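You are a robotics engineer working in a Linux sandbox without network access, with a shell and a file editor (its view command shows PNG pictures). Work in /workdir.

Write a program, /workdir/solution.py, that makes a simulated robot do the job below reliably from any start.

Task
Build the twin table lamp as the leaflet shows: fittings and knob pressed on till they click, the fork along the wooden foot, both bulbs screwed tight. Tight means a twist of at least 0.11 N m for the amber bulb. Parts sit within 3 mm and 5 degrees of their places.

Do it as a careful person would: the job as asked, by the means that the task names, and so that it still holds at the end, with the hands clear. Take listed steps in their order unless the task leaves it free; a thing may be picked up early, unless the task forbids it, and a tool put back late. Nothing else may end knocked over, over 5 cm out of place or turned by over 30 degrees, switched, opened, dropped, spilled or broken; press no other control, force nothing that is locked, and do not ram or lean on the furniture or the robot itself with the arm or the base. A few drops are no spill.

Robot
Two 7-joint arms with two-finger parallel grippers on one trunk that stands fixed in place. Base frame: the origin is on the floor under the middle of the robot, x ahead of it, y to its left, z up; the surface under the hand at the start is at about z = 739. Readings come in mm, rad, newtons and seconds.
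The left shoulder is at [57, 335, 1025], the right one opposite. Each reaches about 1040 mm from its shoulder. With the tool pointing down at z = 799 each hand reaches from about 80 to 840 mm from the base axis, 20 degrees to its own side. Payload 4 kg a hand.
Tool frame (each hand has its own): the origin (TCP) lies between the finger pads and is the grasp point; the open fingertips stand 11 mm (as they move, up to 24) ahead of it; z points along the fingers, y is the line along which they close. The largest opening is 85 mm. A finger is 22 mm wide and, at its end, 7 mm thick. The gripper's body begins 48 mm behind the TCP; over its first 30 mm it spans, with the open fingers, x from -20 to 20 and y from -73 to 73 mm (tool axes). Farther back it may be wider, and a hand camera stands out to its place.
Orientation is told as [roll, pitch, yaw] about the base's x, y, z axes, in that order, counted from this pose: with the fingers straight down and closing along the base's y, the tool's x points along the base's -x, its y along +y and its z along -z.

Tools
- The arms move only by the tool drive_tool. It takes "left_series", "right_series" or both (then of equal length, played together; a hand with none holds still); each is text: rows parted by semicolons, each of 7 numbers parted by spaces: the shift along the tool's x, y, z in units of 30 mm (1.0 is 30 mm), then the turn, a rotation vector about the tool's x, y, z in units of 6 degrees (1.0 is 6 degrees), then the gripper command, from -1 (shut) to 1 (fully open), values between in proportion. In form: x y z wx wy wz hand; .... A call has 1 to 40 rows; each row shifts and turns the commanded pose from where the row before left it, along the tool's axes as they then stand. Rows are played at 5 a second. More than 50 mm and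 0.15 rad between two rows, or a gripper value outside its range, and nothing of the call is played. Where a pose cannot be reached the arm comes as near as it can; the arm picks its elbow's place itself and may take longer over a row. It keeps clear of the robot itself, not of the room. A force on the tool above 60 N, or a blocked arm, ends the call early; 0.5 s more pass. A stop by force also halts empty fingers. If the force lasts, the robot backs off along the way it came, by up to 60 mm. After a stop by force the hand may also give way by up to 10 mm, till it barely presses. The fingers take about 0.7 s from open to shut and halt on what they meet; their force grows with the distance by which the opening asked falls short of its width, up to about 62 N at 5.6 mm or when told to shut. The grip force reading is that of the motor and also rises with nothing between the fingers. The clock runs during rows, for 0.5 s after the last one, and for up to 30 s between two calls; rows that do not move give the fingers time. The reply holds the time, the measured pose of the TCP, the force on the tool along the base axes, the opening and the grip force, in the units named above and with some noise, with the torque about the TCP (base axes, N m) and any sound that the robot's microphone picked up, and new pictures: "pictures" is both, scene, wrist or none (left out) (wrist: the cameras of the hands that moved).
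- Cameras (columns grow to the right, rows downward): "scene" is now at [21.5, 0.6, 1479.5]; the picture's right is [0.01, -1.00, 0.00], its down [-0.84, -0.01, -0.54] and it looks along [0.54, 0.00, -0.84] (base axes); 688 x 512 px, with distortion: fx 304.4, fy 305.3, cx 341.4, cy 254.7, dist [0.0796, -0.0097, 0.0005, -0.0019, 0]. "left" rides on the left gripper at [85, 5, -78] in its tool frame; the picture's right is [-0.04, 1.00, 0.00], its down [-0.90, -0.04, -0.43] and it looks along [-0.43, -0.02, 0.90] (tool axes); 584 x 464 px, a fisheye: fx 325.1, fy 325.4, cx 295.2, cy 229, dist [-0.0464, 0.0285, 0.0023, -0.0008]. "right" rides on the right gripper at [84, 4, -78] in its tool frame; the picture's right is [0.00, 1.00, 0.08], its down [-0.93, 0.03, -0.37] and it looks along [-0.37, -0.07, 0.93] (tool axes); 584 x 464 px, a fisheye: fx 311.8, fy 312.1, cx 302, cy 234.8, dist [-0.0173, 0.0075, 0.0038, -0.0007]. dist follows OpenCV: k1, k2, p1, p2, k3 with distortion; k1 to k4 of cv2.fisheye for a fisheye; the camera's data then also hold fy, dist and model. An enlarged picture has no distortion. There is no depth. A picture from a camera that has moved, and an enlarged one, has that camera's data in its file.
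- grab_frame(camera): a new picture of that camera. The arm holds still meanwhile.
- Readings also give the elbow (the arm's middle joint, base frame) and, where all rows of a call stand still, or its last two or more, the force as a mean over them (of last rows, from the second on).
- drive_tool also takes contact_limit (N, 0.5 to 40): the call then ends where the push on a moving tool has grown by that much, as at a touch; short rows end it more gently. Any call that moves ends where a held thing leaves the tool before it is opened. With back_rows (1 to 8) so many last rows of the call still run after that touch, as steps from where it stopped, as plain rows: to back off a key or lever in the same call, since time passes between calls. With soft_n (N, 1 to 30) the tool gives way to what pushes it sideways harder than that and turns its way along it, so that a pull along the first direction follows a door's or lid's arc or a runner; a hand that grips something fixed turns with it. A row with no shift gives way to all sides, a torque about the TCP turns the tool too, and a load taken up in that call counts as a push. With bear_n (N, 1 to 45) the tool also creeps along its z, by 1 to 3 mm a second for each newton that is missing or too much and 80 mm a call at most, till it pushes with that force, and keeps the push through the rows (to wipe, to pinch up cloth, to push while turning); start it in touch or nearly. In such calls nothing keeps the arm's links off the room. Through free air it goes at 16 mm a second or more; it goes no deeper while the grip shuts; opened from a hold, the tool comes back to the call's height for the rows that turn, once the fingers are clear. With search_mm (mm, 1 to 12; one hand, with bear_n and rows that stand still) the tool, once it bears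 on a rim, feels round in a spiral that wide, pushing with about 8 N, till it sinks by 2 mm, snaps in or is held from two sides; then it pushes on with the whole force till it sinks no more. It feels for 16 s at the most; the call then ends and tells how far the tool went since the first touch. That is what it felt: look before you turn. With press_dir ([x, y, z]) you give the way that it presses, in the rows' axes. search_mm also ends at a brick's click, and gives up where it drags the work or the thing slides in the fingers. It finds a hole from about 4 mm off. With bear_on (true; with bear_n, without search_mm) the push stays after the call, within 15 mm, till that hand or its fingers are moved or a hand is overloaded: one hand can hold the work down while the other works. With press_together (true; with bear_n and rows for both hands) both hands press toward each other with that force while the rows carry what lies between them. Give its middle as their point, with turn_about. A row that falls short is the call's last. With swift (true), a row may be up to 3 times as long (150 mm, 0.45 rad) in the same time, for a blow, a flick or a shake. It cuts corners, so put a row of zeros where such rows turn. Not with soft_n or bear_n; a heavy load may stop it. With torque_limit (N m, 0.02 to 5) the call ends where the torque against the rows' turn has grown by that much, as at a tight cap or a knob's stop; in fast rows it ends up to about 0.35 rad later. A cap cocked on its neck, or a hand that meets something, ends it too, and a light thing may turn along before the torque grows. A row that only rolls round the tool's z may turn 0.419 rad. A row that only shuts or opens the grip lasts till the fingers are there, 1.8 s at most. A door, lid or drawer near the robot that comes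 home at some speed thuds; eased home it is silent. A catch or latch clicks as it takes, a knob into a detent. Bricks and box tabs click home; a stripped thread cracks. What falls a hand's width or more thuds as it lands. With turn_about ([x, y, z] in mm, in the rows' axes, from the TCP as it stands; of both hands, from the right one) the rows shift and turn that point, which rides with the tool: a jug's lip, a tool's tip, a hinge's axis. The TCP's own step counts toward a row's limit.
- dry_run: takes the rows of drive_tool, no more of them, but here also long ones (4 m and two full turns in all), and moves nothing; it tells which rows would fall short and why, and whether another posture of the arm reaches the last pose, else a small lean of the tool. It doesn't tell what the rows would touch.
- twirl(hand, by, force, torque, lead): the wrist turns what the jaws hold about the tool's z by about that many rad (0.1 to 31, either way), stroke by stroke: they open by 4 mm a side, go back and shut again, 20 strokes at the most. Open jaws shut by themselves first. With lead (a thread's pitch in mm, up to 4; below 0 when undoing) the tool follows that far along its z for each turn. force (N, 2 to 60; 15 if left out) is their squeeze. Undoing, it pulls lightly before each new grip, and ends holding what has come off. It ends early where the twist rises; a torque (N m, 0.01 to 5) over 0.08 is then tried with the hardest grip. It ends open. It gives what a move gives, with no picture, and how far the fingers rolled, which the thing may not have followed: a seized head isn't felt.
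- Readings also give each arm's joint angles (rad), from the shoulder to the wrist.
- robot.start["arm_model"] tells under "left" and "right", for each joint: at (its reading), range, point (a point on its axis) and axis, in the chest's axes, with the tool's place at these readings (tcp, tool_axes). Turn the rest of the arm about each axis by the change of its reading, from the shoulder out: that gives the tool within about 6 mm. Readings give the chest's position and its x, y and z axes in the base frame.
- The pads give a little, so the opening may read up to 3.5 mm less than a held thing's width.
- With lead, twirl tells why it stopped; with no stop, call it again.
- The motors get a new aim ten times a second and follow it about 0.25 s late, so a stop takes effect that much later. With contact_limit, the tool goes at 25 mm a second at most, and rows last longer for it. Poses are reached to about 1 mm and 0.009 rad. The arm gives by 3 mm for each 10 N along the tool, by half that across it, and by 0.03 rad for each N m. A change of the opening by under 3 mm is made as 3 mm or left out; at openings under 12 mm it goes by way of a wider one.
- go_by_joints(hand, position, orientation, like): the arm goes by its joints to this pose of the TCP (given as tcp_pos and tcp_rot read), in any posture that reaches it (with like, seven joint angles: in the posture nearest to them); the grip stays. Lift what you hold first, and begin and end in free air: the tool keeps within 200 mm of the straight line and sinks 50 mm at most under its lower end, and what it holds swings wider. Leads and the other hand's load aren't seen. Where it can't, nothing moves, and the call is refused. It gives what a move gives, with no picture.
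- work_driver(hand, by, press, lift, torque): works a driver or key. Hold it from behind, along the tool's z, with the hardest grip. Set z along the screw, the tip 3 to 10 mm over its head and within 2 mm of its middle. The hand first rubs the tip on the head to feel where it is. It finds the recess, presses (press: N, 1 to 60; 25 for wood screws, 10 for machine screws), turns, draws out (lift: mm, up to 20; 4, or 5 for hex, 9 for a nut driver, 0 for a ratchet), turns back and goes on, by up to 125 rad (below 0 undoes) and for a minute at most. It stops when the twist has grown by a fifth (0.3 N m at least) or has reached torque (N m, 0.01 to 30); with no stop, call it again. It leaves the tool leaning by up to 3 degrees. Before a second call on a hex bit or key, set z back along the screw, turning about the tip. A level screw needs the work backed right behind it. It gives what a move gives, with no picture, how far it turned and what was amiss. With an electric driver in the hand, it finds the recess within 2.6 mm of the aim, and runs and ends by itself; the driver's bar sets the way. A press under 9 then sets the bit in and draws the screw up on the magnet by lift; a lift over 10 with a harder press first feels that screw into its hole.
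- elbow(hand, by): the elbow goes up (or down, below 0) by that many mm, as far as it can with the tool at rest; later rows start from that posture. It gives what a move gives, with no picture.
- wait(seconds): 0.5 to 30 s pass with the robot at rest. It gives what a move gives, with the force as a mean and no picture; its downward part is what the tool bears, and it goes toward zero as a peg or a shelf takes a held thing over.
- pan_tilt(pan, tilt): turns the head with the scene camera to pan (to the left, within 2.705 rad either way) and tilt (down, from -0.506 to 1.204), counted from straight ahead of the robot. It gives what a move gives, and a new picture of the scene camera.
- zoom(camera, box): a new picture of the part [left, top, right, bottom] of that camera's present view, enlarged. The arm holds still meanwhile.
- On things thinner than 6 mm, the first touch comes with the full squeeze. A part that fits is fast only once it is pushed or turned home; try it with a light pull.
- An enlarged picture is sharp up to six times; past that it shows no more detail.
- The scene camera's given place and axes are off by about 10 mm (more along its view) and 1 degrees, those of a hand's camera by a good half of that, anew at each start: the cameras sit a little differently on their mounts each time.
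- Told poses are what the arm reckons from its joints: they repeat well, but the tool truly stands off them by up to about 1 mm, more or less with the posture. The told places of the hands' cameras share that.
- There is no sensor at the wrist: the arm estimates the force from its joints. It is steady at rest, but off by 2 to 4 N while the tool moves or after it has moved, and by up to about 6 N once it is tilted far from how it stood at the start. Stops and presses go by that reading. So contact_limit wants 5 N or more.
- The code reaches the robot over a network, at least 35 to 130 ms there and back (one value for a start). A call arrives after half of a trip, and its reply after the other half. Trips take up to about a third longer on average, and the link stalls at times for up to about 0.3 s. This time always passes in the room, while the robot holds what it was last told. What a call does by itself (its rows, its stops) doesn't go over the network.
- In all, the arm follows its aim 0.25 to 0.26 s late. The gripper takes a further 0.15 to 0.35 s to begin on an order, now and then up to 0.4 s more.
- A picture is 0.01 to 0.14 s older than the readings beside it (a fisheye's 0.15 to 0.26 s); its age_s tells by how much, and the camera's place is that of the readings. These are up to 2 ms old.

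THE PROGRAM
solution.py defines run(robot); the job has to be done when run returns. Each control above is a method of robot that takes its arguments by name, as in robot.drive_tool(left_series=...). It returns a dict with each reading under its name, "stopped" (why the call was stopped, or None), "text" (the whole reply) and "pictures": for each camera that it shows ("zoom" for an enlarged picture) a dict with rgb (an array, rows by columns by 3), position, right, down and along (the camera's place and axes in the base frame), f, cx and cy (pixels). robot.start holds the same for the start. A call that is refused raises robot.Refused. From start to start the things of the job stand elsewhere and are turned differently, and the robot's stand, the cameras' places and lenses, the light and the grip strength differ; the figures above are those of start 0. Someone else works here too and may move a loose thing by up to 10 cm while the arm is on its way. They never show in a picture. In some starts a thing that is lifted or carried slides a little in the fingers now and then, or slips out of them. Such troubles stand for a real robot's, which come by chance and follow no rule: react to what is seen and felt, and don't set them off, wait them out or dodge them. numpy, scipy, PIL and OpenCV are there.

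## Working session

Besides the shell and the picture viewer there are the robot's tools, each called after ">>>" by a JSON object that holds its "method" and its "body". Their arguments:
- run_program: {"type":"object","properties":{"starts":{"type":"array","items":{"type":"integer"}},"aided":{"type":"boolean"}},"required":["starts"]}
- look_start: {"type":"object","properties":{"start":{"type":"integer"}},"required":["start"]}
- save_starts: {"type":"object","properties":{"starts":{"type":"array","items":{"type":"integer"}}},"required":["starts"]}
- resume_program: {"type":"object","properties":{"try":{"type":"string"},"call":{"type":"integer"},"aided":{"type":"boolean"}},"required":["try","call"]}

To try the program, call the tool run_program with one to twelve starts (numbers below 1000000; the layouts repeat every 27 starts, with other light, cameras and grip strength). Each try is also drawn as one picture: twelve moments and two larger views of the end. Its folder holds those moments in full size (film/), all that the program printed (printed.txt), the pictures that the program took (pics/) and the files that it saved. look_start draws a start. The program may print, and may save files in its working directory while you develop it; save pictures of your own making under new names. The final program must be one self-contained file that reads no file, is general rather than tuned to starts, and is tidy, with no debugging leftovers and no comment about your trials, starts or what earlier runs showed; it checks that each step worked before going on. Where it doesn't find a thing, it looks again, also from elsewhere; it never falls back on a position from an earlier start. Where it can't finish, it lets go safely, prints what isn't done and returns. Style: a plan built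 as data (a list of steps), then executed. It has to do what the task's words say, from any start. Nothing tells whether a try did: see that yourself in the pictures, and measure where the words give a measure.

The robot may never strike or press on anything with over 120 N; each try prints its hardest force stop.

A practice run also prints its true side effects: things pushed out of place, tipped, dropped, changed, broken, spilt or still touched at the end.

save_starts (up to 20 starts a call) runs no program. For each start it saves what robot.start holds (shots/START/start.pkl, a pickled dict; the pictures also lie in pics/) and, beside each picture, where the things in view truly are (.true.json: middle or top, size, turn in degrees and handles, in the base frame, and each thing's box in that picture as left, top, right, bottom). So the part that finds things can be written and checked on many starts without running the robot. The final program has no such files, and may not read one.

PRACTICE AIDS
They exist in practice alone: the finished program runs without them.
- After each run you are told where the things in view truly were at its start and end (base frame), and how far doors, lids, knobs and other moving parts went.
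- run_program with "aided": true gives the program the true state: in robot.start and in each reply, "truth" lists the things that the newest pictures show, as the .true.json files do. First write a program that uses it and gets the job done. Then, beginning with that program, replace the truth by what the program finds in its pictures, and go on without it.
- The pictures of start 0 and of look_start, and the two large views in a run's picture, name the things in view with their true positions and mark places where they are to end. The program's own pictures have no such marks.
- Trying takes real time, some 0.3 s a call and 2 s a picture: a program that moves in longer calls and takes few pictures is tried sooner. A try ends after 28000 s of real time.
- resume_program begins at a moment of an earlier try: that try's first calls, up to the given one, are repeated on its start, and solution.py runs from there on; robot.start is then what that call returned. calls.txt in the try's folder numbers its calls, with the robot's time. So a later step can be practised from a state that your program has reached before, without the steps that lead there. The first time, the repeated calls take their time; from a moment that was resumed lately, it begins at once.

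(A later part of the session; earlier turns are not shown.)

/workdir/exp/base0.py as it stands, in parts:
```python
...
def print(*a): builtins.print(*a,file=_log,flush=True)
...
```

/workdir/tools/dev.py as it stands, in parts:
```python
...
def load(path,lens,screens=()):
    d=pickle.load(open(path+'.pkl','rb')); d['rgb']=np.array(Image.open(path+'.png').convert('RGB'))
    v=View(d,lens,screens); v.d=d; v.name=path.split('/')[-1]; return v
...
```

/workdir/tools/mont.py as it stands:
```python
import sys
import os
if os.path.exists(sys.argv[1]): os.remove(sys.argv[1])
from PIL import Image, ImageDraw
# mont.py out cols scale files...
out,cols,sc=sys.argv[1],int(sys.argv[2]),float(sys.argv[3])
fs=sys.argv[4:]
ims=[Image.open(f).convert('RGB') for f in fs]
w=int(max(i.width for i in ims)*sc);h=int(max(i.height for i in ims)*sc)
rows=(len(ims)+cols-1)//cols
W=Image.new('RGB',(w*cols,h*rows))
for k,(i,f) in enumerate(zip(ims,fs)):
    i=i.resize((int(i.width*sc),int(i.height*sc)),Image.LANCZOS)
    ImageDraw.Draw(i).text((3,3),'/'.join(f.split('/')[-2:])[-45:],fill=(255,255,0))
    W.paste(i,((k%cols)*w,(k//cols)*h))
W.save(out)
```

```bash
cd /workdir && cat src/00_head.py src/10_geometry.py src/20_solids.py src/25_parts.py
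```

```text
"""Builds the twin table lamp: knob, stem, fork, cap, two holders, two bulbs, two shades.

Lengths are in mm, angles in rad, forces in N. Poses are 4 x 4 matrices in the base frame.
"""
import itertools
import re
from dataclasses import dataclass, field
from functools import cached_property, lru_cache

import cv2
import numpy as np
from scipy import ndimage
from scipy.optimize import least_squares
from scipy.spatial import ConvexHull
from scipy.spatial.transform import Rotation

# ---------------------------------------------------------------- geometry

X, Y, Z = np.eye(3)


def unit(v):
    v = np.asarray(v, float)
    return v / np.maximum(np.linalg.norm(v, axis=-1, keepdims=True), 1e-9)


def length(v):
    return np.linalg.norm(v, axis=-1)


def angle(a, b):
    return float(np.arccos(np.clip(unit(a) @ unit(b), -1, 1)))


def wrap(a, period=2 * np.pi):
    return (a + period / 2) % period - period / 2


def heading(v):
    return float(np.arctan2(v[1], v[0]))


def shift(v):
    pose = np.eye(4)
    pose[:3, 3] = v
    return pose


def turn(vector, about=(0, 0, 0)):
    """The motion that turns by a rotation vector about a point."""
    pose = np.eye(4)
    pose[:3, :3] = cv2.Rodrigues(np.asarray(vector, float))[0]
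    pose[:3, 3] = about - pose[:3, :3] @ about
    return pose


def swing(a, b):
    """The rotation vector of the shortest turn that takes direction a to direction b."""
    axis = np.cross(a, b)
    if length(axis) < 1e-9:
        axis = np.cross(a, X if abs(a[0]) < 0.9 else Y)
    return unit(axis) * angle(a, b)


def rotation_vector(pose):
    return Rotation.from_matrix(pose[:3, :3]).as_rotvec()


def frame(x, y, z, origin):
    pose = np.eye(4)
    pose[:3] = np.column_stack([x, y, z, origin])
    return pose


def inverse(pose):
    back = np.eye(4)
    back[:3, :3] = pose[:3, :3].T
    back[:3, 3] = -pose[:3, 3] @ pose[:3, :3]
    return back


def apply(pose, points):
    return np.asarray(points) @ pose[:3, :3].T + pose[:3, 3]


def grid(*axes):
    return np.stack(np.meshgrid(*axes, indexing="ij"), -1).reshape(-1, len(axes))


def spaced(low, high, gap):
    """Evenly spread values from low to high, ends included, at most gap apart."""
    return np.linspace(low, high, int(np.ceil(abs(high - low) / gap)) + 1)


def between(span, gap):
    """Fractions that mark the middles of the pieces of a span, each at most gap long."""
    count = max(1, int(np.ceil(span / gap)))
    return (np.arange(count) + 0.5) / count


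def ring(turns):
    return np.stack([np.cos(turns), np.sin(turns), np.zeros_like(turns)], -1)


# ---------------------------------------------------------------- solids

class Lathe:
    """A solid of revolution. Its profile lists (radius, height) corners counter-clockwise.

    Rims name the corners that show as a line; `open_ends` the sides that only close the profile.
    """
    CELL, MARGIN = 0.25, 12

    def __init__(self, colour, profile, rims=(), at=np.eye(4)):
        self.colour, self.at, self.back = colour, at, inverse(at)
        self.corners = np.array(profile, float)
        self.sides = np.roll(self.corners, -1, 0) - self.corners
        self.normals = unit(self.sides[:, ::-1] * [1, -1])
        self.rims = list(rims)

    def scaled(self, k):
        return Lathe(self.colour, self.corners * k, self.rims, shift(self.at[:3, 3] * (k - 1)) @ self.at)

    @cached_property
    def table(self):
        """Signed distances to the profile over a (radius, height) raster, and that raster's origin."""
        low = np.array([0, self.corners[:, 1].min() - self.MARGIN])
        axes = [np.arange(a, b, self.CELL) for a, b in zip(low, self.corners.max(0) + self.MARGIN)]
        cells = grid(*axes) + 1e-4
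        nearest, inside = np.full(len(cells), np.inf), np.zeros(len(cells), bool)
        for corner, side in zip(self.corners, self.sides):
            off = cells - corner
            if corner[0] > 0 or side[0] > 0:
                nearest = np.minimum(nearest, length(off - np.clip(off @ side / (side @ side), 0, 1)[:, None] * side))
            if side[1]:
                part = off[:, 1] / side[1]
                inside ^= (part >= 0) & (part < 1) & (off[:, 0] < part * side[0])
        return np.where(inside, -nearest, nearest).reshape(len(axes[0]), -1), low

    def distance(self, points):
        table, low = self.table
        across = np.hypot(points[..., 0], points[..., 1]) / self.CELL
        along = (points[..., 2] - low[1]) / self.CELL
        i, j = np.minimum(across, table.shape[0] - 1), np.clip(along, 0, table.shape[1] - 1)
        return table[(i + 0.5).astype(int), (j + 0.5).astype(int)] + np.hypot(across - i, along - j) * self.CELL

    @lru_cache(maxsize=None)
    def along_sides(self, gap):
        rows = [[*(corner + t * side), *normal]
                for corner, side, normal in zip(self.corners, self.sides, self.normals)
                if corner[0] > 0 or side[0] > 0 for t in between(length(side), gap)]
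        return np.array(rows).T

    def outline(self, eye, gap):
        """Points and tangents of the rims and of the contour as seen from eye."""
        r, z, out, up = self.along_sides(gap)
        cosine = (out * r + up * (z - eye[2])) / (out * np.hypot(*eye[:2]) + 1e-9)
        r, z, out, up, cosine = (v[abs(cosine) < 1][:, None] for v in (r, z, out, up, cosine))
        points, tangents = [], []
        for sign in (-1, 1):
            radial = ring(heading(eye) + sign * np.arccos(cosine[:, 0]))
            points.append(radial * r + Z * z)
            tangents.append(Z * out - radial * up)
        for radius, height in self.corners[self.rims]:
            turns = 2 * np.pi * between(2 * np.pi * radius, gap)
            points.append(ring(turns) * radius + Z * height)
            tangents.append(ring(turns + np.pi / 2))
        return np.vstack(points), np.vstack(tangents)

    def skin(self, gap):
        """Points and normals all over the surface."""
        points, normals = [], []
        edges = np.hstack([self.corners, unit(self.normals + np.roll(self.normals, 1, 0))])[self.rims]
        for r, z, out, up in [*self.along_sides(gap).T, *edges]:
            radial = ring(2 * np.pi * between(2 * np.pi * r, gap))
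            points.append(radial * r + Z * z)
            normals.append(radial * out + Z * up)
        return np.vstack(points), np.vstack(normals)


class Box:
    """A box about its middle, with rounded edges."""

    def __init__(self, colour, size, at, rounding=0.0):
        self.colour, self.at, self.back = colour, at, inverse(at)
        self.half, self.rounding = np.array(size) / 2, rounding

    def scaled(self, k):
        return Box(self.colour, self.half * 2 * k, shift(self.at[:3, 3] * (k - 1)) @ self.at, self.rounding * k)

    def distance(self, points):
        beyond = np.abs(points) - (self.half - self.rounding)
        return length(np.maximum(beyond, 0)) + np.minimum(beyond.max(-1), 0) - self.rounding

    def outline(self, eye, gap):
        core = self.half - self.rounding
        points, tangents = [np.empty((0, 3))], [np.empty((0, 3))]
        for axis, a, b in itertools.product(range(3), (-1, 1), (-1, 1)):
            along, signs = np.eye(3)[axis], np.roll([0, a, b], axis)
            normal = unit(np.cross(along, signs * core - eye))
            normal = normal * np.sign(normal @ signs)
            if (normal * signs).min() > -1e-6:
                steps = (2 * between(2 * core[axis], gap) - 1) * core[axis]
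                points.append(signs * core + self.rounding * normal + steps[:, None] * along)
                tangents.append(np.tile(along, (len(steps), 1)))
        return np.vstack(points), np.vstack(tangents)

    def skin(self, gap):
        points = grid(*(spaced(-h, h, gap) for h in self.half))
        faces = np.sign(points) * (np.abs(points) > self.half - 1e-6)
        return points[faces.any(1)], unit(faces[faces.any(1)])


class Shape:
    """A rigid thing made of lathes and boxes."""

    def __init__(self, *solids):
        self.solids = solids

    def scaled(self, k):
        return Shape(*(solid.scaled(k) for solid in self.solids))

    def distance(self, points):
        return np.min([solid.distance(apply(solid.back, points)) for solid in self.solids], 0)

    def outline(self, eye, gap):
        lines = [(solid.at, *solid.outline(apply(solid.back, eye), gap)) for solid in self.solids]
        return (np.vstack([apply(at, points) for at, points, _ in lines]),
                np.vstack([tangents @ at[:3, :3].T for at, _, tangents in lines]))

    @lru_cache(maxsize=None)
    def skin(self, gap):
        """Points, normals and colours of the outer surface."""
        skins = [(solid, *solid.skin(gap)) for solid in self.solids]
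        points = np.vstack([apply(solid.at, p) for solid, p, _ in skins])
        normals = np.vstack([n @ solid.at[:3, :3].T for solid, _, n in skins])
        colours = np.concatenate([[solid.colour] * len(p) for solid, p, _ in skins])
        outside = self.distance(points + 0.6 * normals) > 0
        return points[outside], normals[outside], colours[outside]

    @cached_property
    def middle(self):
        points = self.skin(3)[0]
        return (points.min(0) + points.max(0)) / 2

    @cached_property
    def radius(self):
        return float(length(self.skin(3)[0] - self.middle).max())

    def hides(self, points, eye):
        """Which of the points the shape hides from eye."""
        way, far = unit(eye - points), length(eye - points)
        ahead = ((self.middle - points) * way).sum(1)
        chord = np.sqrt(np.maximum((self.radius + 1) ** 2 - length(self.middle - points) ** 2 + ahead ** 2, 0))
        gone, end = np.maximum(ahead - chord, 0), np.minimum(ahead + chord, far)
        hidden = np.zeros(len(points), bool)
        live = np.flatnonzero(gone < end)
        while len(live):
            steps = gone[live, None] + np.arange(6)
            clear = self.distance(points[live, None] + way[live, None] * steps[..., None])
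            hidden[live] = clear.min(1) < -0.3
            gone[live] = steps[:, -1] + np.maximum(clear[:, -1], 1)
            live = live[~hidden[live] & (gone[live] < end[live])]
        return hidden


def rod(colour, radius, low, high, at=np.eye(4), rims=(1, 2)):
    return Lathe(colour, [(0, low), (radius, low), (radius, high), (0, high)], rims, at)


def tube(colour, bore, radius, low, high, at=np.eye(4), rims=(0, 1, 2, 3)):
    return Lathe(colour, [(bore, low), (radius, low), (radius, high), (bore, high)], rims, at)


# ---------------------------------------------------------------- the kit, at its drawn size

def arc(radius, height, first, last, count):
    return [(max(radius * np.cos(a), 0).round(6), height + radius * np.sin(a))
            for a in np.radians(np.linspace(first, last, count))]


def fork_arm(side):
    outward = shift([0, 0, 34.5]) @ turn(Y * side * np.pi / 2)
    bend = [shift([side * (48 + 14 * np.sin(a)), 0, 48.5 - 14 * np.cos(a)]) @ turn(Y * side * (np.pi / 2 - a))
            for a in np.radians([15, 45, 75])]
    return [rod("grey", 13.6, 0, 26, outward, rims=(2,)),
            rod("white", 10, 24, 40, outward, rims=()),
            rod("grey", 13.6, 38, 48, outward, rims=(1,)),
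            *(rod("grey", 13.3, -6.5, 6.5, at, rims=()) for at in bend),
            Lathe("grey", [(0, 48), (13.7, 48), (13.7, 68), (11.2, 68), (10.2, 67), (10.2, 54), (0, 54)], (2, 4),
                  shift([side * 62, 0, 0]))]


SHAPES = {
    "foot": Shape(
        Box("brown", (179.4, 109.4, 30), shift([0, 0, 18.6]), 3),
        rod("grey", 26, 34, 37, shift([0, 12, 0])),
        tube("grey", 10.15, 13.75, 37, 57, shift([0, 12, 0]), rims=(2, 3)),
        rod("metal", 16, 33, 34.2, shift([58, -28, 0]), rims=(2,)),
        rod("metal", 3, 33, 47, shift([58, -28, 0]), rims=())),
    "knob": Shape(Lathe("black", [(0, 13), (3.2, 13), (3.2, 0), (14, 0), (14, 17), (12.5, 18.5), (0, 18.5)], (3, 4))),
    "stem": Shape(tube("white", 7.7, 9.9, 0, 80)),
    "fork": Shape(
        Lathe("grey", [(0, 20), (10.2, 20), (10.2, 0), (13.75, 0), (13.75, 49), (0, 49)], (2, 3, 4)),
        rod("white", 10, 49, 61), *fork_arm(1), *fork_arm(-1)),
    "cap": Shape(Lathe("red", [(0, 12), (10.2, 12), (10.2, 0), (13.5, 0), (13.5, 16.5), (10.5, 19.6), (0, 20.5)], (3, 4, 5))),
    "holder": Shape(Lathe("black", [(0, 0), (9, 0), (10, 1), (10, 13), (28, 13), (28, 16), (25, 16), (25, 21), (23, 25),
                                    (14, 25), (14, 48), (8.4, 48), (7.3, 47), (7.3, 32), (0, 32)],
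                          (2, 4, 5, 7, 8, 10, 11))),
    "bulb": Shape(
        Lathe("metal", [(0, 0), (3, 0), (6.6, 4), (6.6, 16), (0, 16)]),
        Lathe("white", [(0, 16), (7, 16), (9, 18), (13.5, 27), (0, 27)], (1, 3)),
        Lathe("amber", [(0, 27), (13.5, 27), *arc(18, 40, -30, 90, 33)])),
    "shade": Shape(tube("white", 25.5, 28, 0, 70)),
}
```

```bash
cd /workdir && cat src/30_view.py src/40_fit.py src/50_hand.py src/60_robot.py
```

```text
# ---------------------------------------------------------------- pictures

class Lens:
    """One of the robot's cameras, with the correction that takes its told pose to its true one."""

    def __init__(self):
        self.fix = np.eye(4)


def told_pose(picture):
    pose = frame(picture["right"], picture["down"], picture["along"], picture["position"])
    pose[:3, :3] = Rotation.from_matrix(pose[:3, :3]).as_matrix()
    return pose


def sample(image, pixels):
    """The image's values at an array of pixel positions; zero outside it."""
    flat = pixels.reshape(-1, 2).astype(np.float32)
    padded = np.resize(flat, (len(flat) // 1000 + 1, 1000, 2))
    values = cv2.remap(image, padded, None, cv2.INTER_LINEAR)
    return values.reshape(-1, *image.shape[2:])[:len(flat)].reshape(pixels.shape[:-1] + image.shape[2:])


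class View:
    """An enlarged picture. Screens are the (shape, pose) pairs of the robot that may stand before things."""

    def __init__(self, picture, lens, screens=()):
        self.rgb = np.ascontiguousarray(picture["rgb"], np.uint8)
        self.told, self.lens, self.screens = told_pose(picture), lens, list(screens)
        self.f, self.centre = picture["f"], np.array([picture["cx"], picture["cy"]])
        self.size = np.array(self.rgb.shape[1::-1])
        self.fields = {}

    @property
    def pose(self):
        return self.told @ self.lens.fix

    @property
    def eye(self):
        return self.pose[:3, 3]

    def project(self, points):
        local = apply(inverse(self.pose), points)
        return local[..., :2] / np.maximum(local[..., 2:], 1e-3) * self.f + self.centre

    def shows(self, points):
        pixels = self.project(points)
        return ((pixels > 2) & (pixels < self.size - 3)).all(-1)

    def grain(self, point):
        """The size of a pixel at that point."""
        return max(apply(inverse(self.pose), point)[2], 1) / self.f

    def on_level(self, pixels, height):
        """Where the rays through the pixels meet a level plane."""
        flat = (np.asarray(pixels, float) - self.centre) / self.f
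        rays = np.concatenate([flat, np.ones_like(flat[..., :1])], -1) @ self.pose[:3, :3].T
        return self.eye + rays * (height - self.eye[2]) / np.minimum(rays[..., 2:], -1e-3)

    @cached_property
    def tone(self):
        """The picture on a scale on which steps count about alike in dark and bright places."""
        return cv2.GaussianBlur(np.log(self.rgb.astype(np.float32) + 30), (0, 0), 0.8)

    def edge_field(self, blur):
        """Thin edges as vectors of twice their normal's angle, spread by blur pixels."""
        blur = max(1.0, round(2 * blur) / 2)
        if 0 not in self.fields:
            gx, gy = (cv2.Sobel(self.tone, cv2.CV_32F, *order) / 8 for order in ((1, 0), (0, 1)))
            double = np.dstack([(gx * gx - gy * gy).sum(2), 2 * (gx * gy).sum(2)])
            strength = np.sqrt(length(double))
            half = np.arctan2(double[..., 1], double[..., 0]) / 2
            normal, pixels = np.dstack([np.cos(half), np.sin(half)]), np.dstack(np.indices(half.shape)[::-1])
            crest = (strength >= sample(strength, pixels + normal)) & (strength >= sample(strength, pixels - normal))
            self.fields[0] = (unit(double) * (crest * edge_weight(strength))[..., None]).astype(np.float32)
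        if blur not in self.fields:
            self.fields[blur] = cv2.GaussianBlur(self.fields[0], (0, 0), blur) * np.float32(2.5 * blur)
        return self.fields[blur]


def edge_weight(strength):
    return strength ** 2 / (strength ** 2 + 0.04 ** 2)


# ---------------------------------------------------------------- fitting shapes to pictures

def in_sight(points, view, screens):
    """Which of the points lie in the picture with none of the (shape, pose) screens before them."""
    seen = view.shows(points)
    for shape, pose in [*screens, *view.screens]:
        back = inverse(pose)
        seen[seen] = ~shape.hides(apply(back, points[seen]), apply(back, view.eye))
    return seen


def seen_outline(shape, pose, view, screens=()):
    """The visible outline: points, tangents, and directions across the line of sight."""
    points, tangents = shape.outline(apply(inverse(pose), view.eye), 1.5 if shape.radius < 30 else 2.5)
    points, tangents = apply(pose, points), tangents @ pose[:3, :3].T
    across = np.cross(tangents, unit(points - view.eye))
    seen = in_sight(points, view, [(shape, pose), *screens]) & (length(across) > 0.25)
    return points[seen], tangents[seen], unit(across[seen])


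def best_shift(shape, pose, views, shifts, slack, screens=()):
    """The pose, among the shifted ones, whose outline lies best on edges, and its score."""
    total, count = np.zeros(len(shifts)), 20
    for view in views:
        points, tangents, _ = seen_outline(shape, pose, view, screens)
        if len(points):
            a, b = unit(view.project(points + 0.1 * tangents) - view.project(points)).T
            edges = sample(view.edge_field(slack / view.grain(points.mean(0))), view.project(points + shifts[:, None]))
            total += np.minimum((edges * np.column_stack([b * b - a * a, -2 * a * b])).sum(2), 1).sum(1)
            count += len(points)
    best = int(np.argmax(total))
    return shift(shifts[best]) @ pose, total[best] / count


def match_edges(shape, pose, view, reach, screens=()):
    """For each outline point: the direction across it, how far that way an edge lies, and its weight."""
    points, tangents, across = seen_outline(shape, pose, view, screens)
    if not len(points):
        return points, across, np.zeros(0), np.zeros(0)
    grain = view.grain(points.mean(0))
    reach = max(reach, 1.5 * grain)
    steps = np.arange(-int(2 * reach / grain) - 2, int(2 * reach / grain) + 3) * grain / 2
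    lines = points[:, None] + across[:, None] * steps[:, None]
    sideways = np.cross(unit(points - view.eye), across)[:, None] * grain
    tone = np.mean([sample(view.tone, view.project(lines + k * sideways)) for k in (-2, 0, 2)], 0)
    slope = length(tone[:, 2:] - tone[:, :-2])
    before, here, after = slope[:, :-2], slope[:, 1:-1], slope[:, 2:]
    weight = edge_weight(here) * (here >= before) * (here > after)
    pick = np.arange(len(points)), np.argmax(weight * here ** 0.3 * np.exp(-(steps[2:-2] / reach) ** 2), 1)
    bend = np.maximum(2 * here - before - after, 1e-6)[pick]
    offset = steps[2:-2][pick[1]] + np.clip((after - before)[pick] / (2 * bend), -1, 1) * grain / 2
    return points, across, offset, weight[pick]


def refine(shape, pose, views, freedom, screens=(), reaches=(2.0, 1.2, 0.8, 0.5)):
    """Fits the pose to edges; returns it with the share of the outline that edges bear out.

    Each row of freedom is a motion (shift, rotation vector) of the size by which the pose may be off.
    """
    moved, support = np.zeros(len(freedom)), 0.0
    for reach in reaches:
        points, across, offset, weight = map(np.concatenate, zip(*(
            match_edges(shape, pose, view, reach, screens) for view in views)))
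        if len(points) < 12:
            return pose, 0.0
        middle = apply(pose, shape.middle)
        slopes = np.hstack([across, np.cross(points - middle, across)]) @ freedom.T
        step = np.zeros(len(freedom))
        for tolerance in reach * np.array([1, 0.6, 0.4, 0.3]):
            trust = weight / (1 + ((offset - slopes @ step) / tolerance) ** 2) ** 2
            step = np.linalg.solve((slopes.T * trust) @ slopes + np.eye(len(step)), (slopes.T * trust) @ offset - moved)
        moved += step
        motion = step @ freedom
        pose = shift(motion[:3]) @ turn(motion[3:], middle) @ pose
        support = float(np.mean(weight * (np.abs(offset - slopes @ step) < max(reach, 0.5))))
    return pose, support


def freedom(*sizes, axes=np.eye(4)):
    """Motions along and about three axes, of the given six sizes."""
    return np.diag(sizes) @ np.kron(np.eye(2), axes[:3, :3].T)


# ---------------------------------------------------------------- the hand's shape

WIDEST = 85.0


def fingertip(gap):
    """How far the fingertips stand ahead of the TCP: each finger swings on a 57.5 mm link."""
    return np.sqrt(57.5 ** 2 - (gap / 2 - 5.7) ** 2) - 33.5


def link(side, start, end, width, thickness):
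    """A bar of the finger linkage between two (y, z) points of the tool frame."""
    start, end = (np.array([0, side * y, z]) for y, z in (start, end))
    return Box("black", (width, thickness, length(end - start) + thickness),
               shift((start + end) / 2) @ turn(swing(Z, end - start)), thickness / 2.01)


@lru_cache(maxsize=None)
def finger_shape(gap):
    y, z = gap / 2, fingertip(gap)
    crank = np.arcsin(36.8 / 57.5) - np.arcsin((y - 5.7) / 57.5) - 0.117
    knuckle = (30.6 + 31.7 * np.cos(crank), -83.5 + 31.7 * np.sin(crank))
    return Shape(*(solid for side in (-1, 1) for solid in (
        Box("black", (22, 7.5, 38), shift([0, side * (y + 3.75), z - 19])),
        Box("black", (16, 8, 38), shift([0, side * (y + 10), z - 24]), 2),
        link(side, (y + 7.5, z - 44), (y + 25.5, z - 51), 20, 12),
        link(side, (y + 7.5, z - 44.5), (13.2, -77.5), 39, 12),
        link(side, (y + 25.5, z - 51), knuckle, 27, 12),
        link(side, (30.6, -83.5), knuckle, 22, 14))))


PALM = Shape(
    Box("black", (30, 46, 30), shift([0, 0, -63]), 3),
    Box("black", (40, 76, 40), shift([0, 0, -85]), 5),
    rod("black", 39, -150, -98),
    Box("black", (36, 36, 36), shift([88, 0, -94]) @ turn(Y * -0.44), 3),
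    Box("black", (50, 16, 26), shift([58, 0, -113]), 3),
    Box("black", (26, 36, 44), shift([-42, 0, -101]), 3),
    Box("white", (50, 96, 40), shift([58, 0, -153]), 5),
    rod("white", 44, -340, -150))


# ---------------------------------------------------------------- the robot

DOWN = np.diag([-1.0, 1.0, -1.0, 1.0])


class Trouble(Exception):
    """A step did not go as it should."""


def tool_pose(position, yaw, lean=(0, 0)):
    return shift(position) @ turn([lean[0], lean[1], 0]) @ turn(Z * yaw) @ DOWN


def zoom_box(picture, rays):
    """The box, in a camera's plain picture, that holds the rays (given in the camera's axes)."""
    matrix = np.array([[picture["f"], 0, picture["cx"]], [0, picture.get("fy", picture["f"]), picture["cy"]], [0, 0, 1]])
    project = cv2.fisheye.projectPoints if picture.get("model") == "fisheye" else cv2.projectPoints
    bending = np.array(picture.get("dist", np.zeros(4)), float)
    pixels = project(np.array(rays, float)[:, None], np.zeros(3), np.zeros(3), matrix, bending)[0][:, 0]
    size = np.array(picture["rgb"].shape[1::-1])
    low = np.clip(pixels.min(0), 0, size - 40)
    return [round(float(v)) for v in (*low, *np.clip(pixels.max(0), low + 40, size))]


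def cone(direction, spread):
    """Four rays that stand off a direction (in a camera's axes) by an angle."""
    direction = unit(direction)
    return [direction + sign * np.tan(spread) * unit(np.cross(direction, axis)) for axis in (X, Y) for sign in (-1, 1)]


class Arm:
    """One arm with its gripper and its camera."""

    def __init__(self, rig, hand):
        self.rig, self.hand, self.side = rig, hand, 1 if hand == "left" else -1
        start = rig.robot.start
        model = start["arm_model"][hand]
        shoulder, elbow, wrist = np.array(model["point"])[[1, 3, 5]]
        self.shoulder = np.array(start["chest position"]) + shoulder @ np.array(start["chest axes"])
        self.upper, self.fore, self.last = length(elbow - shoulder), length(wrist - elbow), length(model["tcp"] - wrist)
        self.lens, self.plain = Lens(), start["pictures"][hand]
        self.told_mount = inverse(self.pose) @ told_pose(self.plain)
        self.asked_gap = WIDEST

    def reading(self, name):
        return np.array(self.rig.readings[f"{self.hand}_{name}"], float)

    @property
    def pose(self):
        axes = Rotation.from_euler("xyz", self.reading("tcp_rot")).as_matrix()
        return frame(*axes.T, self.reading("tcp_pos")) @ DOWN

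    @property
    def position(self):
        return self.reading("tcp_pos")

    @property
    def gap(self):
        return float(self.reading("finger_gap"))

    @property
    def mount(self):
        """The camera's true pose in the tool frame."""
        return self.told_mount @ self.lens.fix

    def wrist(self, pose):
        return pose[:3, 3] - self.last * pose[:3, 2]

    def coordinates(self, pose):
        """Position, yaw and lean of a pose, with the yaw on the branch that the last joint can take."""
        lean = swing(-Z, pose[:3, 2])
        middle = heading(self.wrist(pose) - self.shoulder) + self.side * np.pi
        yaw = middle + wrap(heading(-(turn(-lean) @ pose)[:3, 0]) - middle)
        return np.array([*pose[:3, 3], yaw, *lean[:2]])

    def line(self, start, end, step, swivel, eased=False):
        """Poses from start (left out) to end, at most step and swivel apart."""
        a, b = self.coordinates(start), self.coordinates(end)
        if length(rotation_vector(inverse(start) @ end)) < 0.1:
            b[3] = a[3] + wrap(b[3] - a[3])
        span = max(length((b - a)[:3]) / step, (abs(b - a)[3] + length((b - a)[4:])) / swivel, 1e-3)
        count = int(np.ceil(span)) + (2 if eased and span > 0.3 else 0)
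        pace = np.minimum(np.minimum(np.arange(1, count + 1), np.arange(count, 0, -1)), 3 if eased else 1)
        return [tool_pose(c[:3], c[3], c[4:]) for c in a + np.outer(np.cumsum(pace) / pace.sum(), b - a)]

    def series(self, poses):
        """The rows that take the tool from where it is through the poses."""
        steps = [inverse(a) @ b for a, b in zip([self.pose, *poses], poses)]
        grip = np.clip(2 * self.asked_gap / WIDEST - 1, -1, 1)
        rows = [[*step[:3, 3] / 30, *np.degrees(rotation_vector(step)) / 6, grip] for step in steps]
        return {f"{self.hand}_series": "; ".join(" ".join(f"{v:.5f}" for v in row) for row in rows)}

    def drive(self, poses, **options):
        return self.rig.call("drive_tool", **self.series(poses), **options)

    def go(self, *waypoints, step=40, **options):
        """Moves in straight lines through the waypoints; returns the last reply."""
        poses = [pose for a, b in zip([self.pose, *waypoints], waypoints) for pose in self.line(a, b, step, 0.125, True)]
        poses.append(poses[-1])
        for chunk in np.array_split(np.array(poses), (len(poses) + 39) // 40):
            reply = self.drive(list(chunk), **options)
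            off = inverse(self.pose) @ chunk[-1]
            if reply["stopped"] or length(off[:3, 3]) > 8 or length(rotation_vector(off)) > 0.024:
                break
        return reply

    def settle(self, pose):
        """Takes out what a move has left over."""
        for _ in range(2):
            off = pose[:3, 3] - self.position
            if length(off) > 1.2:
                self.go(shift(off - 0.4 * unit(off)) @ self.pose)

    def open_to(self, gap):
        self.asked_gap = min(gap, WIDEST)
        return self.drive([self.pose] * 3)

    def look(self, point, radius):
        """An enlarged picture of a ball about the point."""
        direction = apply(inverse(self.pose @ self.mount), point)
        return self.picture(cone(direction, np.arctan(radius / length(direction))))

    def picture(self, rays):
        reply = self.rig.call("zoom", camera=self.hand, box=zoom_box(self.plain, rays))
        return View(reply["pictures"]["zoom"], self.lens, [(finger_shape(round(self.gap)), self.pose)])


class Rig:
    """The robot, with its newest readings."""

    def __init__(self, robot):
        self.robot, self.readings = robot, dict(robot.start)
        self.arms = [Arm(self, "left"), Arm(self, "right")]

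    def call(self, name, **arguments):
        try:
            reply = getattr(self.robot, name)(**arguments)
        except self.robot.Refused as refusal:
            raise Trouble(f"{name} was refused: {refusal}") from refusal
        self.readings.update(reply)
        return reply
```

```bash
cd /workdir && cat exp/dbg.py exp/ph.py exp/cal1.py exp/e8.py tools/dev.py tools/truth.py tools/lg.sh; ls runs/013_start0
```

```text
import pickle
from PIL import Image
np.set_printoptions(precision=1,suppress=True,linewidth=200)
_log=open('log.txt','w')
def log(*a): print(*a,file=_log,flush=True)
_call=Rig.call
_n=[0]
def call(self,name,**kw):
    _n[0]+=1
    r=_call(self,name,**kw)
    h='left' if 'left_series' in kw or kw.get('hand')=='left' or kw.get('camera')=='left' else 'right'
    extra=[l for l in r['text'].split('\n') if not re.match(r'(left_|right_|chest|stopped in|head pan|time:|.*times; it has|(left|right) joints allow)',l)]
    o={k:v for k,v in kw.items() if 'series' not in k and k!='press_dir'}
    if name=='zoom':
        p=r['pictures']['zoom'];Image.fromarray(p['rgb']).save(f'v{_n[0]:03d}.png',compress_level=1)
        A=self.arms[h=='right']
        pickle.dump(dict({k:v for k,v in p.items() if k!='rgb'},camera=kw['camera'],tool=A.pose,gap=A.gap,fix=A.lens.fix),open(f'v{_n[0]:03d}.pkl','wb'))
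    elif 'time' in r: log(f'  #{_n[0]}',name.replace('drive_tool',''),h[0],o or '','t',r['time'],r[h+'_tcp_pos'],'F',r[h+'_ft_force'],'gap',r[h+'_finger_gap'],r[h+'_gripper_force'],(r['stopped'] or '').split('; the comm')[0].replace('the force on the tool changed by as much as was asked','TOUCH'),extra or '')
    else: log(f'  #{_n[0]}',name,extra,{k:v for k,v in r.items() if k not in('text','pictures','truth')})
    return r
Rig.call=call
FIX4=shift([-0.83,2.7,1.41])@turn(np.array([0.15,0.14,0.17])/100)
def locate(A,shape,T,rad,fr=(5,5,.01,0,0,0),screens=(),rng=6,at=None):
    v=A.look(apply(T,shape.middle) if at is None else at,rad)
    T,s=best_shift(shape,T,[v],grid(spaced(-rng,rng,1),spaced(-rng,rng,1),[0]),.7,screens)
    T,s2=refine(shape,T,[v],freedom(*fr),screens,(1.2,.8,.5));log('locate',_n[0],T[:3,3],round(s,2),round(s2,2));return T
def inhand(A,shape,H,rad):
    T=A.pose@H;v=A.look(apply(T,shape.middle),rad)
    T,s=best_shift(shape,T,[v],grid(spaced(-4,4,.7),spaced(-2,2,.7),[0])@A.pose[:3,:3].T,.5)
    T,s2=refine(shape,T,[v],freedom(2,2,1,.01,.05,.01,axes=A.pose),(),(1.2,.8,.5,.4));H2=inverse(A.pose)@T
    log('inhand',_n[0],H[:3,3],H2[:3,3],np.degrees(H[:3,2]),np.degrees(H2[:3,2]),round(s,2),round(s2,2));return H2
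def pick(A,shape,T,yaw,tipz,width,lean=(0,0),up=90,op=16):
    c=T[:3,3]+Z*(tipz+8)
    def G(T): return tool_pose(T[:3,3]+Z*(tipz+8),yaw,lean)@shift([0,0,8-fingertip(width)])
    A.asked_gap=70
    g=shift(Z*up)@G(T);A.go(shift(Z*max(0,g[2,3]-A.position[2]))@A.pose,shift(Z*max(0,A.position[2]-g[2,3]))@g,g)
    T=locate(A,shape,T,shape.radius+10,(5,5,.01,0,0,.1 if shape is SHAPES['fork'] else 0))
    A.asked_gap=width+op;A.go(shift(Z*30)@G(T));A.go(G(T),contact_limit=8);A.settle(G(T))
    A.open_to(0);H=inverse(A.pose)@T;A.go(shift(Z*up)@G(T),step=20)
    return inhand(A,shape,H,shape.radius+8)
def bring(A,H,target,yaw,up):
    g=shift(Z*up)@shift(target)@turn(Z*yaw)@inverse(H)
    z=max(A.position[2],g[2,3]+25)
    A.go(shift(Z*(z-A.position[2]))@A.pose,shift(Z*(z-g[2,3]))@g,g,step=30)
def yaw_for(H,toolyaw):
    return toolyaw-heading(-inverse(H)[:3,0])
def push(A,H,seat,near):
    def rel(): log('   part-seat',(A.pose@H)[:3,3]-seat)
    g=shift(seat+Z*near-(A.pose@H)[:3,3])@A.pose;A.go(g);A.settle(g);rel()
    A.go(shift(-Z*(near+3))@A.pose,step=2,contact_limit=6);rel()
    for f in (10,20,30,42):
        r=A.drive([A.pose]*6,bear_n=f,press_dir=[float(x) for x in -A.pose[2,:3]]);rel()
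        if 'heard' in r['text']: break
    A.drive([A.pose]*6,bear_n=1,press_dir=[float(x) for x in -A.pose[2,:3]]);rel()
exec(open('/workdir/tools/dev.py').read())
lens=Lens()
V=[load(f[:-4],lens) for f in sorted(glob.glob('runs/007_start4/c0*.pkl')+glob.glob('runs/008_start4/foot?.pkl'))]
T0=shift([489,-75,742])@turn([0,0,np.radians(-179)])
obs=[];ims=[]
for v in V:
    sh=grid(np.arange(-14,15,2),np.arange(-14,15,2),[-8,0,8])@v.pose[:3,:3].T
    T,s=best_shift(FOOT,T0,[v],sh,2)
    T,s2=refine(FOOT,T,[v],freedom(9,9,9,.03,.03,.03),reaches=(3,2,1.5,1))
    p,a,o,w=match_edges(FOOT,T,v,1.5)
    k=w>.5
    Xl=apply(inverse(T),p[k]); q=p[k]+a[k]*o[k,None]; ray=unit(q-v.eye); n=unit(a[k]-ray*(a[k]*ray).sum(1)[:,None])@v.pose[:3,:3]
    obs.append((Xl,n)); print(v.name,round(s,2),round(s2,2),T[:3,3],k.sum())
names=['fx','fy','plate r','plate top','plate bot','sock R','sock r','sock top','dx','dy','disk r','disk z','shaft r','boxtop','boxbot','hx','hy']
def deform(P,d):
    P=P.copy();Q=P.copy()
    rf=length(P[:,:2]-[0,12]);rd=length(P[:,:2]-[58,-28]);uf=unit(P[:,:2]-[0,12]);ud=unit(P[:,:2]-[58,-28])
    f=rf<27;Q[f,:2]+=d[0:2]
    m=f&(rf>25);Q[m,:2]+=uf[m]*d[2];Q[m&(P[:,2]>34.9),2]+=d[3];Q[m&(P[:,2]<32.1),2]+=d[4]
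    m=(rf>13)&(rf<14);Q[m,:2]+=uf[m]*d[5];m=rf<11;Q[m,:2]+=uf[m]*d[6];Q[P[:,2]>56.9,2]+=d[7]
    g=rd<17;Q[g,:2]+=d[8:10];m=g&(rd>15);Q[m,:2]+=ud[m]*d[10];Q[m,2]+=d[11];m=rd<4;Q[m,:2]+=ud[m]*d[12]
    b=~f&~g;Q[b&(P[:,2]>29),2]+=d[13];Q[b&(P[:,2]<5),2]+=d[14]
    m=b&(abs(P[:,0])>87);Q[m,0]+=np.sign(P[m,0])*d[15];m=b&(abs(P[:,1])>52);Q[m,1]+=np.sign(P[m,1])*d[16]
    return Q
def res(x,split=False):
    fix=shift(x[:3])@turn(x[3:6]/100);T=shift(x[6:9])@T0@turn([0,0,x[9]/100]);d=x[10:27];pv=x[27:].reshape(-1,6)
    r=[220*(unit(apply(inverse(shift(e[:3])@v.told@fix@turn(e[3:]/1000))@T,deform(P,d)))*n).sum(1) for v,(P,n),e in zip(V,obs,pv)]
    return r if split else np.concatenate(r+[d*.01,[d[7]*1],pv.ravel()*.3])
s=least_squares(res,np.zeros(27+6*len(V)));s=least_squares(res,s.x,loss='cauchy',f_scale=.15)
x=s.x;print('fix',x[:6],'foot',x[6:10]);print({n:round(float(a),2) for n,a in zip(names,x[10:27])});print(x[27:].reshape(-1,6));print([round(float(np.median(abs(r))),3) for r in res(x,True)])
np.save('exp/fix4.npy',shift(x[:3])@turn(x[3:6]/100))
def run(robot):
    rig=Rig(robot);truth={}
    def keep(r):
        for t in r.get('truth',[]): truth[(t['name'],tuple(t['centre']))]=t
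    keep(robot.start)
    foot=np.array([t['centre'] for t in truth.values() if 'foot' in t['name']][0])
    def park(A): A.go(tool_pose([300,A.side*480,1060],A.side*np.pi*.9))
    def wide(A): A.picture(cone([0,-.05,1],.72));keep(rig.readings)
    park(rig.arms[1])
    for A in rig.arms:
        for x,y,l in [(410,320,.3),(570,330,.4),(720,320,.45),(720,80,.45),(570,90,.4),(410,80,.3)]:
            A.go(tool_pose([x,A.side*y,1040],A.side*np.pi,(0,-l)),step=48);wide(A)
        az=heading(foot-A.shoulder);out=ring(np.array(az));tan=np.cross(Z,out)
        for tw,lr,lt in [(2.4,0,0),(1.2,.1,.45),(1.2,.1,-.4),(0,.45,0),(-1.2,.1,.4),(-1.2,.1,-.45),(-2.4,.15,0)]:
            T=tool_pose([0,0,0],az+np.pi+tw,-tan*lr+out*lt)
            T=shift(foot-apply(T@A.mount,[0,0,260]))@T
            A.go(T,step=48);wide(A);log(A.reading('joint angles'),A.reading('elbow'))
        A.go(shift(Z*60)@A.pose);park(A)
    pickle.dump(list(truth.values()),open('truth.pkl','wb'))
import glob,pickle,sys,os,time
import numpy as np
from PIL import Image
np.set_printoptions(precision=2,suppress=True,linewidth=200)
for f in sorted(glob.glob('/workdir/src/*.py')): exec(compile(open(f).read(),f,'exec'))
def load(path,lens,screens=()):
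    d=pickle.load(open(path+'.pkl','rb')); d['rgb']=np.array(Image.open(path+'.png').convert('RGB'))
    v=View(d,lens,screens); v.d=d; v.name=path.split('/')[-1]; return v
def overlay(v,items,k=1,crop=None):
    im=cv2.resize(v.rgb,None,fx=k,fy=k,interpolation=cv2.INTER_CUBIC)
    for i,(s,T) in enumerate(items):
        p=seen_outline(s,T,v,items[:i]+items[i+1:])[0]
        for u in (v.project(p)+.5)*k-.5: cv2.circle(im,(int(u[0]*16),int(u[1]*16)),14,(255,0,255),-1,cv2.LINE_AA,4)
    return im
def mont(ims,cols,size=None,out='/tmp/m.png'):
    if size: ims=[cv2.resize(i,None,fx=size/max(i.shape[:2]),fy=size/max(i.shape[:2]),interpolation=cv2.INTER_AREA) for i in ims]
    h=max(i.shape[0] for i in ims);w=max(i.shape[1] for i in ims)
    W=np.zeros((h*((len(ims)+cols-1)//cols),w*cols,3),np.uint8)
    for k,i in enumerate(ims): W[k//cols*h:k//cols*h+i.shape[0],k%cols*w:k%cols*w+i.shape[1]]=i
    Image.fromarray(W).save(out)
def rect(v,o,ax,ay,xr,yr,k,step=5):
    xs=np.arange(xr[0],xr[1],1/k);ys=np.arange(yr[1],yr[0],-1/k)
    P=o+xs[None,:,None]*np.array(ax)+ys[:,None,None]*np.array(ay)
    im=sample(v.rgb,v.project(P)).copy(); im=(255*(im/255.)**.6).astype(np.uint8); g=im.copy()
    for x in range(int(np.ceil(xr[0]/step))*step,int(xr[1]),step):
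        u=int(round((x-xr[0])*k));cv2.line(g,(u,0),(u,9999),(0,0,255),1)
        if x%(2*step)==0: [cv2.putText(q,str(x),(u-8,12),0,.4,(255,0,0),1) for q in (im,g)]
    for y in range(int(np.ceil(yr[0]/step))*step,int(yr[1]),step):
        u=int(round((yr[1]-y)*k));cv2.line(g,(0,u),(9999,u),(0,0,255),1)
        if y%(2*step)==0: [cv2.putText(q,str(y),(0,u+4),0,.4,(255,0,0),1) for q in (im,g)]
    return cv2.addWeighted(im,.7,g,.3,0)
if os.path.exists('/tmp/m.png'): os.remove('/tmp/m.png')
import json,glob,pickle
def things(i):
    seen={}
    for c in ('scene','left','right'):
        for t in json.load(open(f'/workdir/shots/{i}/pics/000_{c}.true.json'))['things']:
            seen[(t['name'],tuple(t['centre']))]=t
    return sorted(seen.values(),key=lambda t:t['name'])
d=${1:-$(ls -d /workdir/runs/*|tail -1)}; grep -v -E '^  #[0-9]+  [rl]  t [^a-z]*F[^a-z]*gap [0-9. ]*$' $d/log.txt | cut -c1-${2:-300}
calls.txt
film
film.png
log.txt
pics
printed.txt
solution.py
truth.pkl
v003.pkl
v003.png
v005.pkl
v005.png
v007.pkl
v007.png
v009.pkl
v009.png
v011.pkl
v011.png
v013.pkl
v013.png
v015.pkl
v015.png
v017.pkl
v017.png
v019.pkl
v019.png
v021.pkl
v021.png
v023.pkl
v023.png
v025.pkl
v025.png
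v027.pkl
v027.png
v031.pkl
v031.png
v033.pkl
v033.png
v035.pkl
v035.png
v037.pkl
v037.png
v039.pkl
v039.png
v041.pkl
v041.png
v043.pkl
v043.png
v045.pkl
v045.png
v047.pkl
v047.png
v049.pkl
v049.png
v051.pkl
v051.png
v053.pkl
v053.png
v055.pkl
v055.png
```

```bash
cd /workdir && python3 tools/mont.py /tmp/m.png 5 0.6 runs/013_start0/v0{00,01,02,03,04,05,06,07,08,09,13,14,15,16,17,18,19,20,21,22}.png 2>&1 | tail -1
```

```text
FileNotFoundError: [Errno 2] No such file or directory: 'runs/013_start0/v000.png'
```

```bash
cd /workdir && python3 tools/mont.py /tmp/m.png 4 0.7 runs/013_start0/v0{03,05,07,09,11,13,31,33,35,37,39,41}.png 2>&1 | tail -1; python3 - <<'E'
import pickle
for t in pickle.load(open('/workdir/runs/013_start0/truth.pkl','rb')): print({k:v for k,v in t.items() if k not in ('box','boxes')})
print(pickle.load(open('/workdir/runs/013_start0/v003.pkl','rb')))
E
```

```text
{'name': 'wooden lamp foot', 'centre': [354.0, 72.0, 766.0], 'size': [169.0, 103.0, 53.0], 'yaw': 49.0, 'tilt': 0, 'foot_top_z': [739.0, 793.0]}
{'name': 'drilled pipe shade', 'centre': [580.0, 73.0, 772.0], 'size': [53.0, 53.0, 66.0], 'yaw': -175.0, 'tilt': 0, 'foot_top_z': [739.0, 805.0]}
{'name': 'drilled pipe shade', 'centre': [591.0, 199.0, 772.0], 'size': [53.0, 53.0, 66.0], 'yaw': 179.0, 'tilt': 0, 'foot_top_z': [739.0, 805.0]}
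{'name': 'black dimmer knob', 'centre': [698.0, -43.0, 748.0], 'size': [26.0, 26.0, 17.0], 'yaw': 87.0, 'tilt': 0, 'foot_top_z': [739.0, 757.0]}
{'name': 'white stem pipe', 'centre': [512.0, 232.0, 777.0], 'size': [19.0, 18.0, 75.0], 'yaw': -114.0, 'tilt': 0, 'foot_top_z': [739.0, 814.0]}
{'name': 'grey pipe fork', 'centre': [742.0, 101.0, 790.0], 'size': [142.0, 26.0, 64.0], 'yaw': -73.0, 'tilt': 0, 'foot_top_z': [758.0, 822.0]}
{'name': 'red end cap', 'centre': [654.0, 145.0, 749.0], 'size': [25.0, 25.0, 19.0], 'yaw': -53.0, 'tilt': 0, 'foot_top_z': [739.0, 758.0]}
{'name': 'black lamp holder', 'centre': [741.0, -167.0, 762.0], 'size': [53.0, 53.0, 45.0], 'yaw': -96.0, 'tilt': 0, 'foot_top_z': [739.0, 784.0]}
{'name': 'amber bulb', 'centre': [608.0, -259.0, 753.0], 'size': [34.0, 34.0, 54.0], 'yaw': -73.0, 'tilt': 71, 'foot_top_z': [725.0, 780.0]}
{'name': 'black lamp holder', 'centre': [494.0, -152.0, 762.0], 'size': [53.0, 53.0, 45.0], 'yaw': 49.0, 'tilt': 36, 'foot_top_z': [726.0, 799.0]}
{'name': 'amber bulb', 'centre': [715.0, -95.0, 753.0], 'size': [34.0, 34.0, 54.0], 'yaw': 179.0, 'tilt': 71, 'foot_top_z': [725.0, 780.0]}
{'name': 'four-hole block', 'centre': [592.0, -121.0, 749.0], 'size': [113.0, 131.0, 19.0], 'yaw': -58.0, 'tilt': 0, 'foot_top_z': [739.0, 758.0]}
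{'name': 'opal bulb', 'centre': [637.0, 282.0, 770.0], 'size': [34.0, 34.0, 54.0], 'yaw': -141.0, 'tilt': 0, 'foot_top_z': [743.0, 797.0]}
{'name': 'blue gland nut', 'centre': [574.0, 361.0, 763.0], 'size': [23.0, 23.0, 17.0], 'yaw': -141.0, 'tilt': 0, 'foot_top_z': [754.0, 771.0]}
{'name': 'white cable gland', 'centre': [605.0, 323.0, 759.0], 'size': [20.0, 20.0, 24.0], 'yaw': -141.0, 'tilt': 0, 'foot_top_z': [747.0, 771.0]}
{'name': 'drilled parts block', 'centre': [605.0, 323.0, 750.0], 'size': [38.0, 141.0, 23.0], 'yaw': -141.0, 'tilt': 0, 'foot_top_z': [739.0, 762.0]}
{'name': 'cream lamp holder', 'centre': [576.0, 474.0, 758.0], 'size': [26.0, 26.0, 38.0], 'yaw': -47.0, 'tilt': 0, 'foot_top_z': [739.0, 777.0]}
{'name': 'grey wall plate', 'centre': [723.0, 358.0, 788.0], 'size': [10.0, 91.0, 86.0], 'yaw': -61.0, 'tilt': 1, 'foot_top_z': [745.0, 832.0]}
{'name': 'slotted block', 'centre': [725.0, 354.0, 748.0], 'size': [51.0, 91.0, 17.0], 'yaw': -61.0, 'tilt': 0, 'foot_top_z': [739.0, 757.0]}
{'name': 'table lamp leaflet', 'centre': [907.0, 71.0, 875.0], 'size': [431.0, 198.0, 272.0], 'yaw': -89.0, 'tilt': 0, 'foot_top_z': [739.0, 1012.0]}
{'name': 'peg block', 'centre': [742.0, 101.0, 758.0], 'size': [66.0, 66.0, 38.0], 'yaw': -122.0, 'tilt': 0, 'foot_top_z': [739.0, 777.0]}
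{'position': array([ 466.6,  313.3, 1138.8]), 'right': array([-0.041 , -0.9991, -0.0114]), 'down': array([-0.9881,  0.0388,  0.1486]), 'along': array([-0.148 ,  0.0174, -0.9888]), 'f': 255.4, 'cx': 291.2, 'cy': 305.2, 'age_s': 0.192, 'camera': 'left', 'tool': array([[ 9.55330324e-01,  3.59264586e-03,  2.95518300e-01,
         4.09700000e+02],
       [ 3.43218568e-03, -9.99993546e-01,  1.06169945e-03,
         3.19600000e+02],
       [ 2.95520207e-01,  0.00000000e+00, -9.55336489e-01,
         1.03990000e+03],
       [ 0.00000000e+00,  0.00000000e+00,  0.00000000e+00,
         1.00000000e+00]]), 'gap': 85.2, 'fix': array([[1., 0., 0., 0.],
       [0., 1., 0., 0.],
       [0., 0., 1., 0.],
       [0., 0., 0., 1.]])}
```

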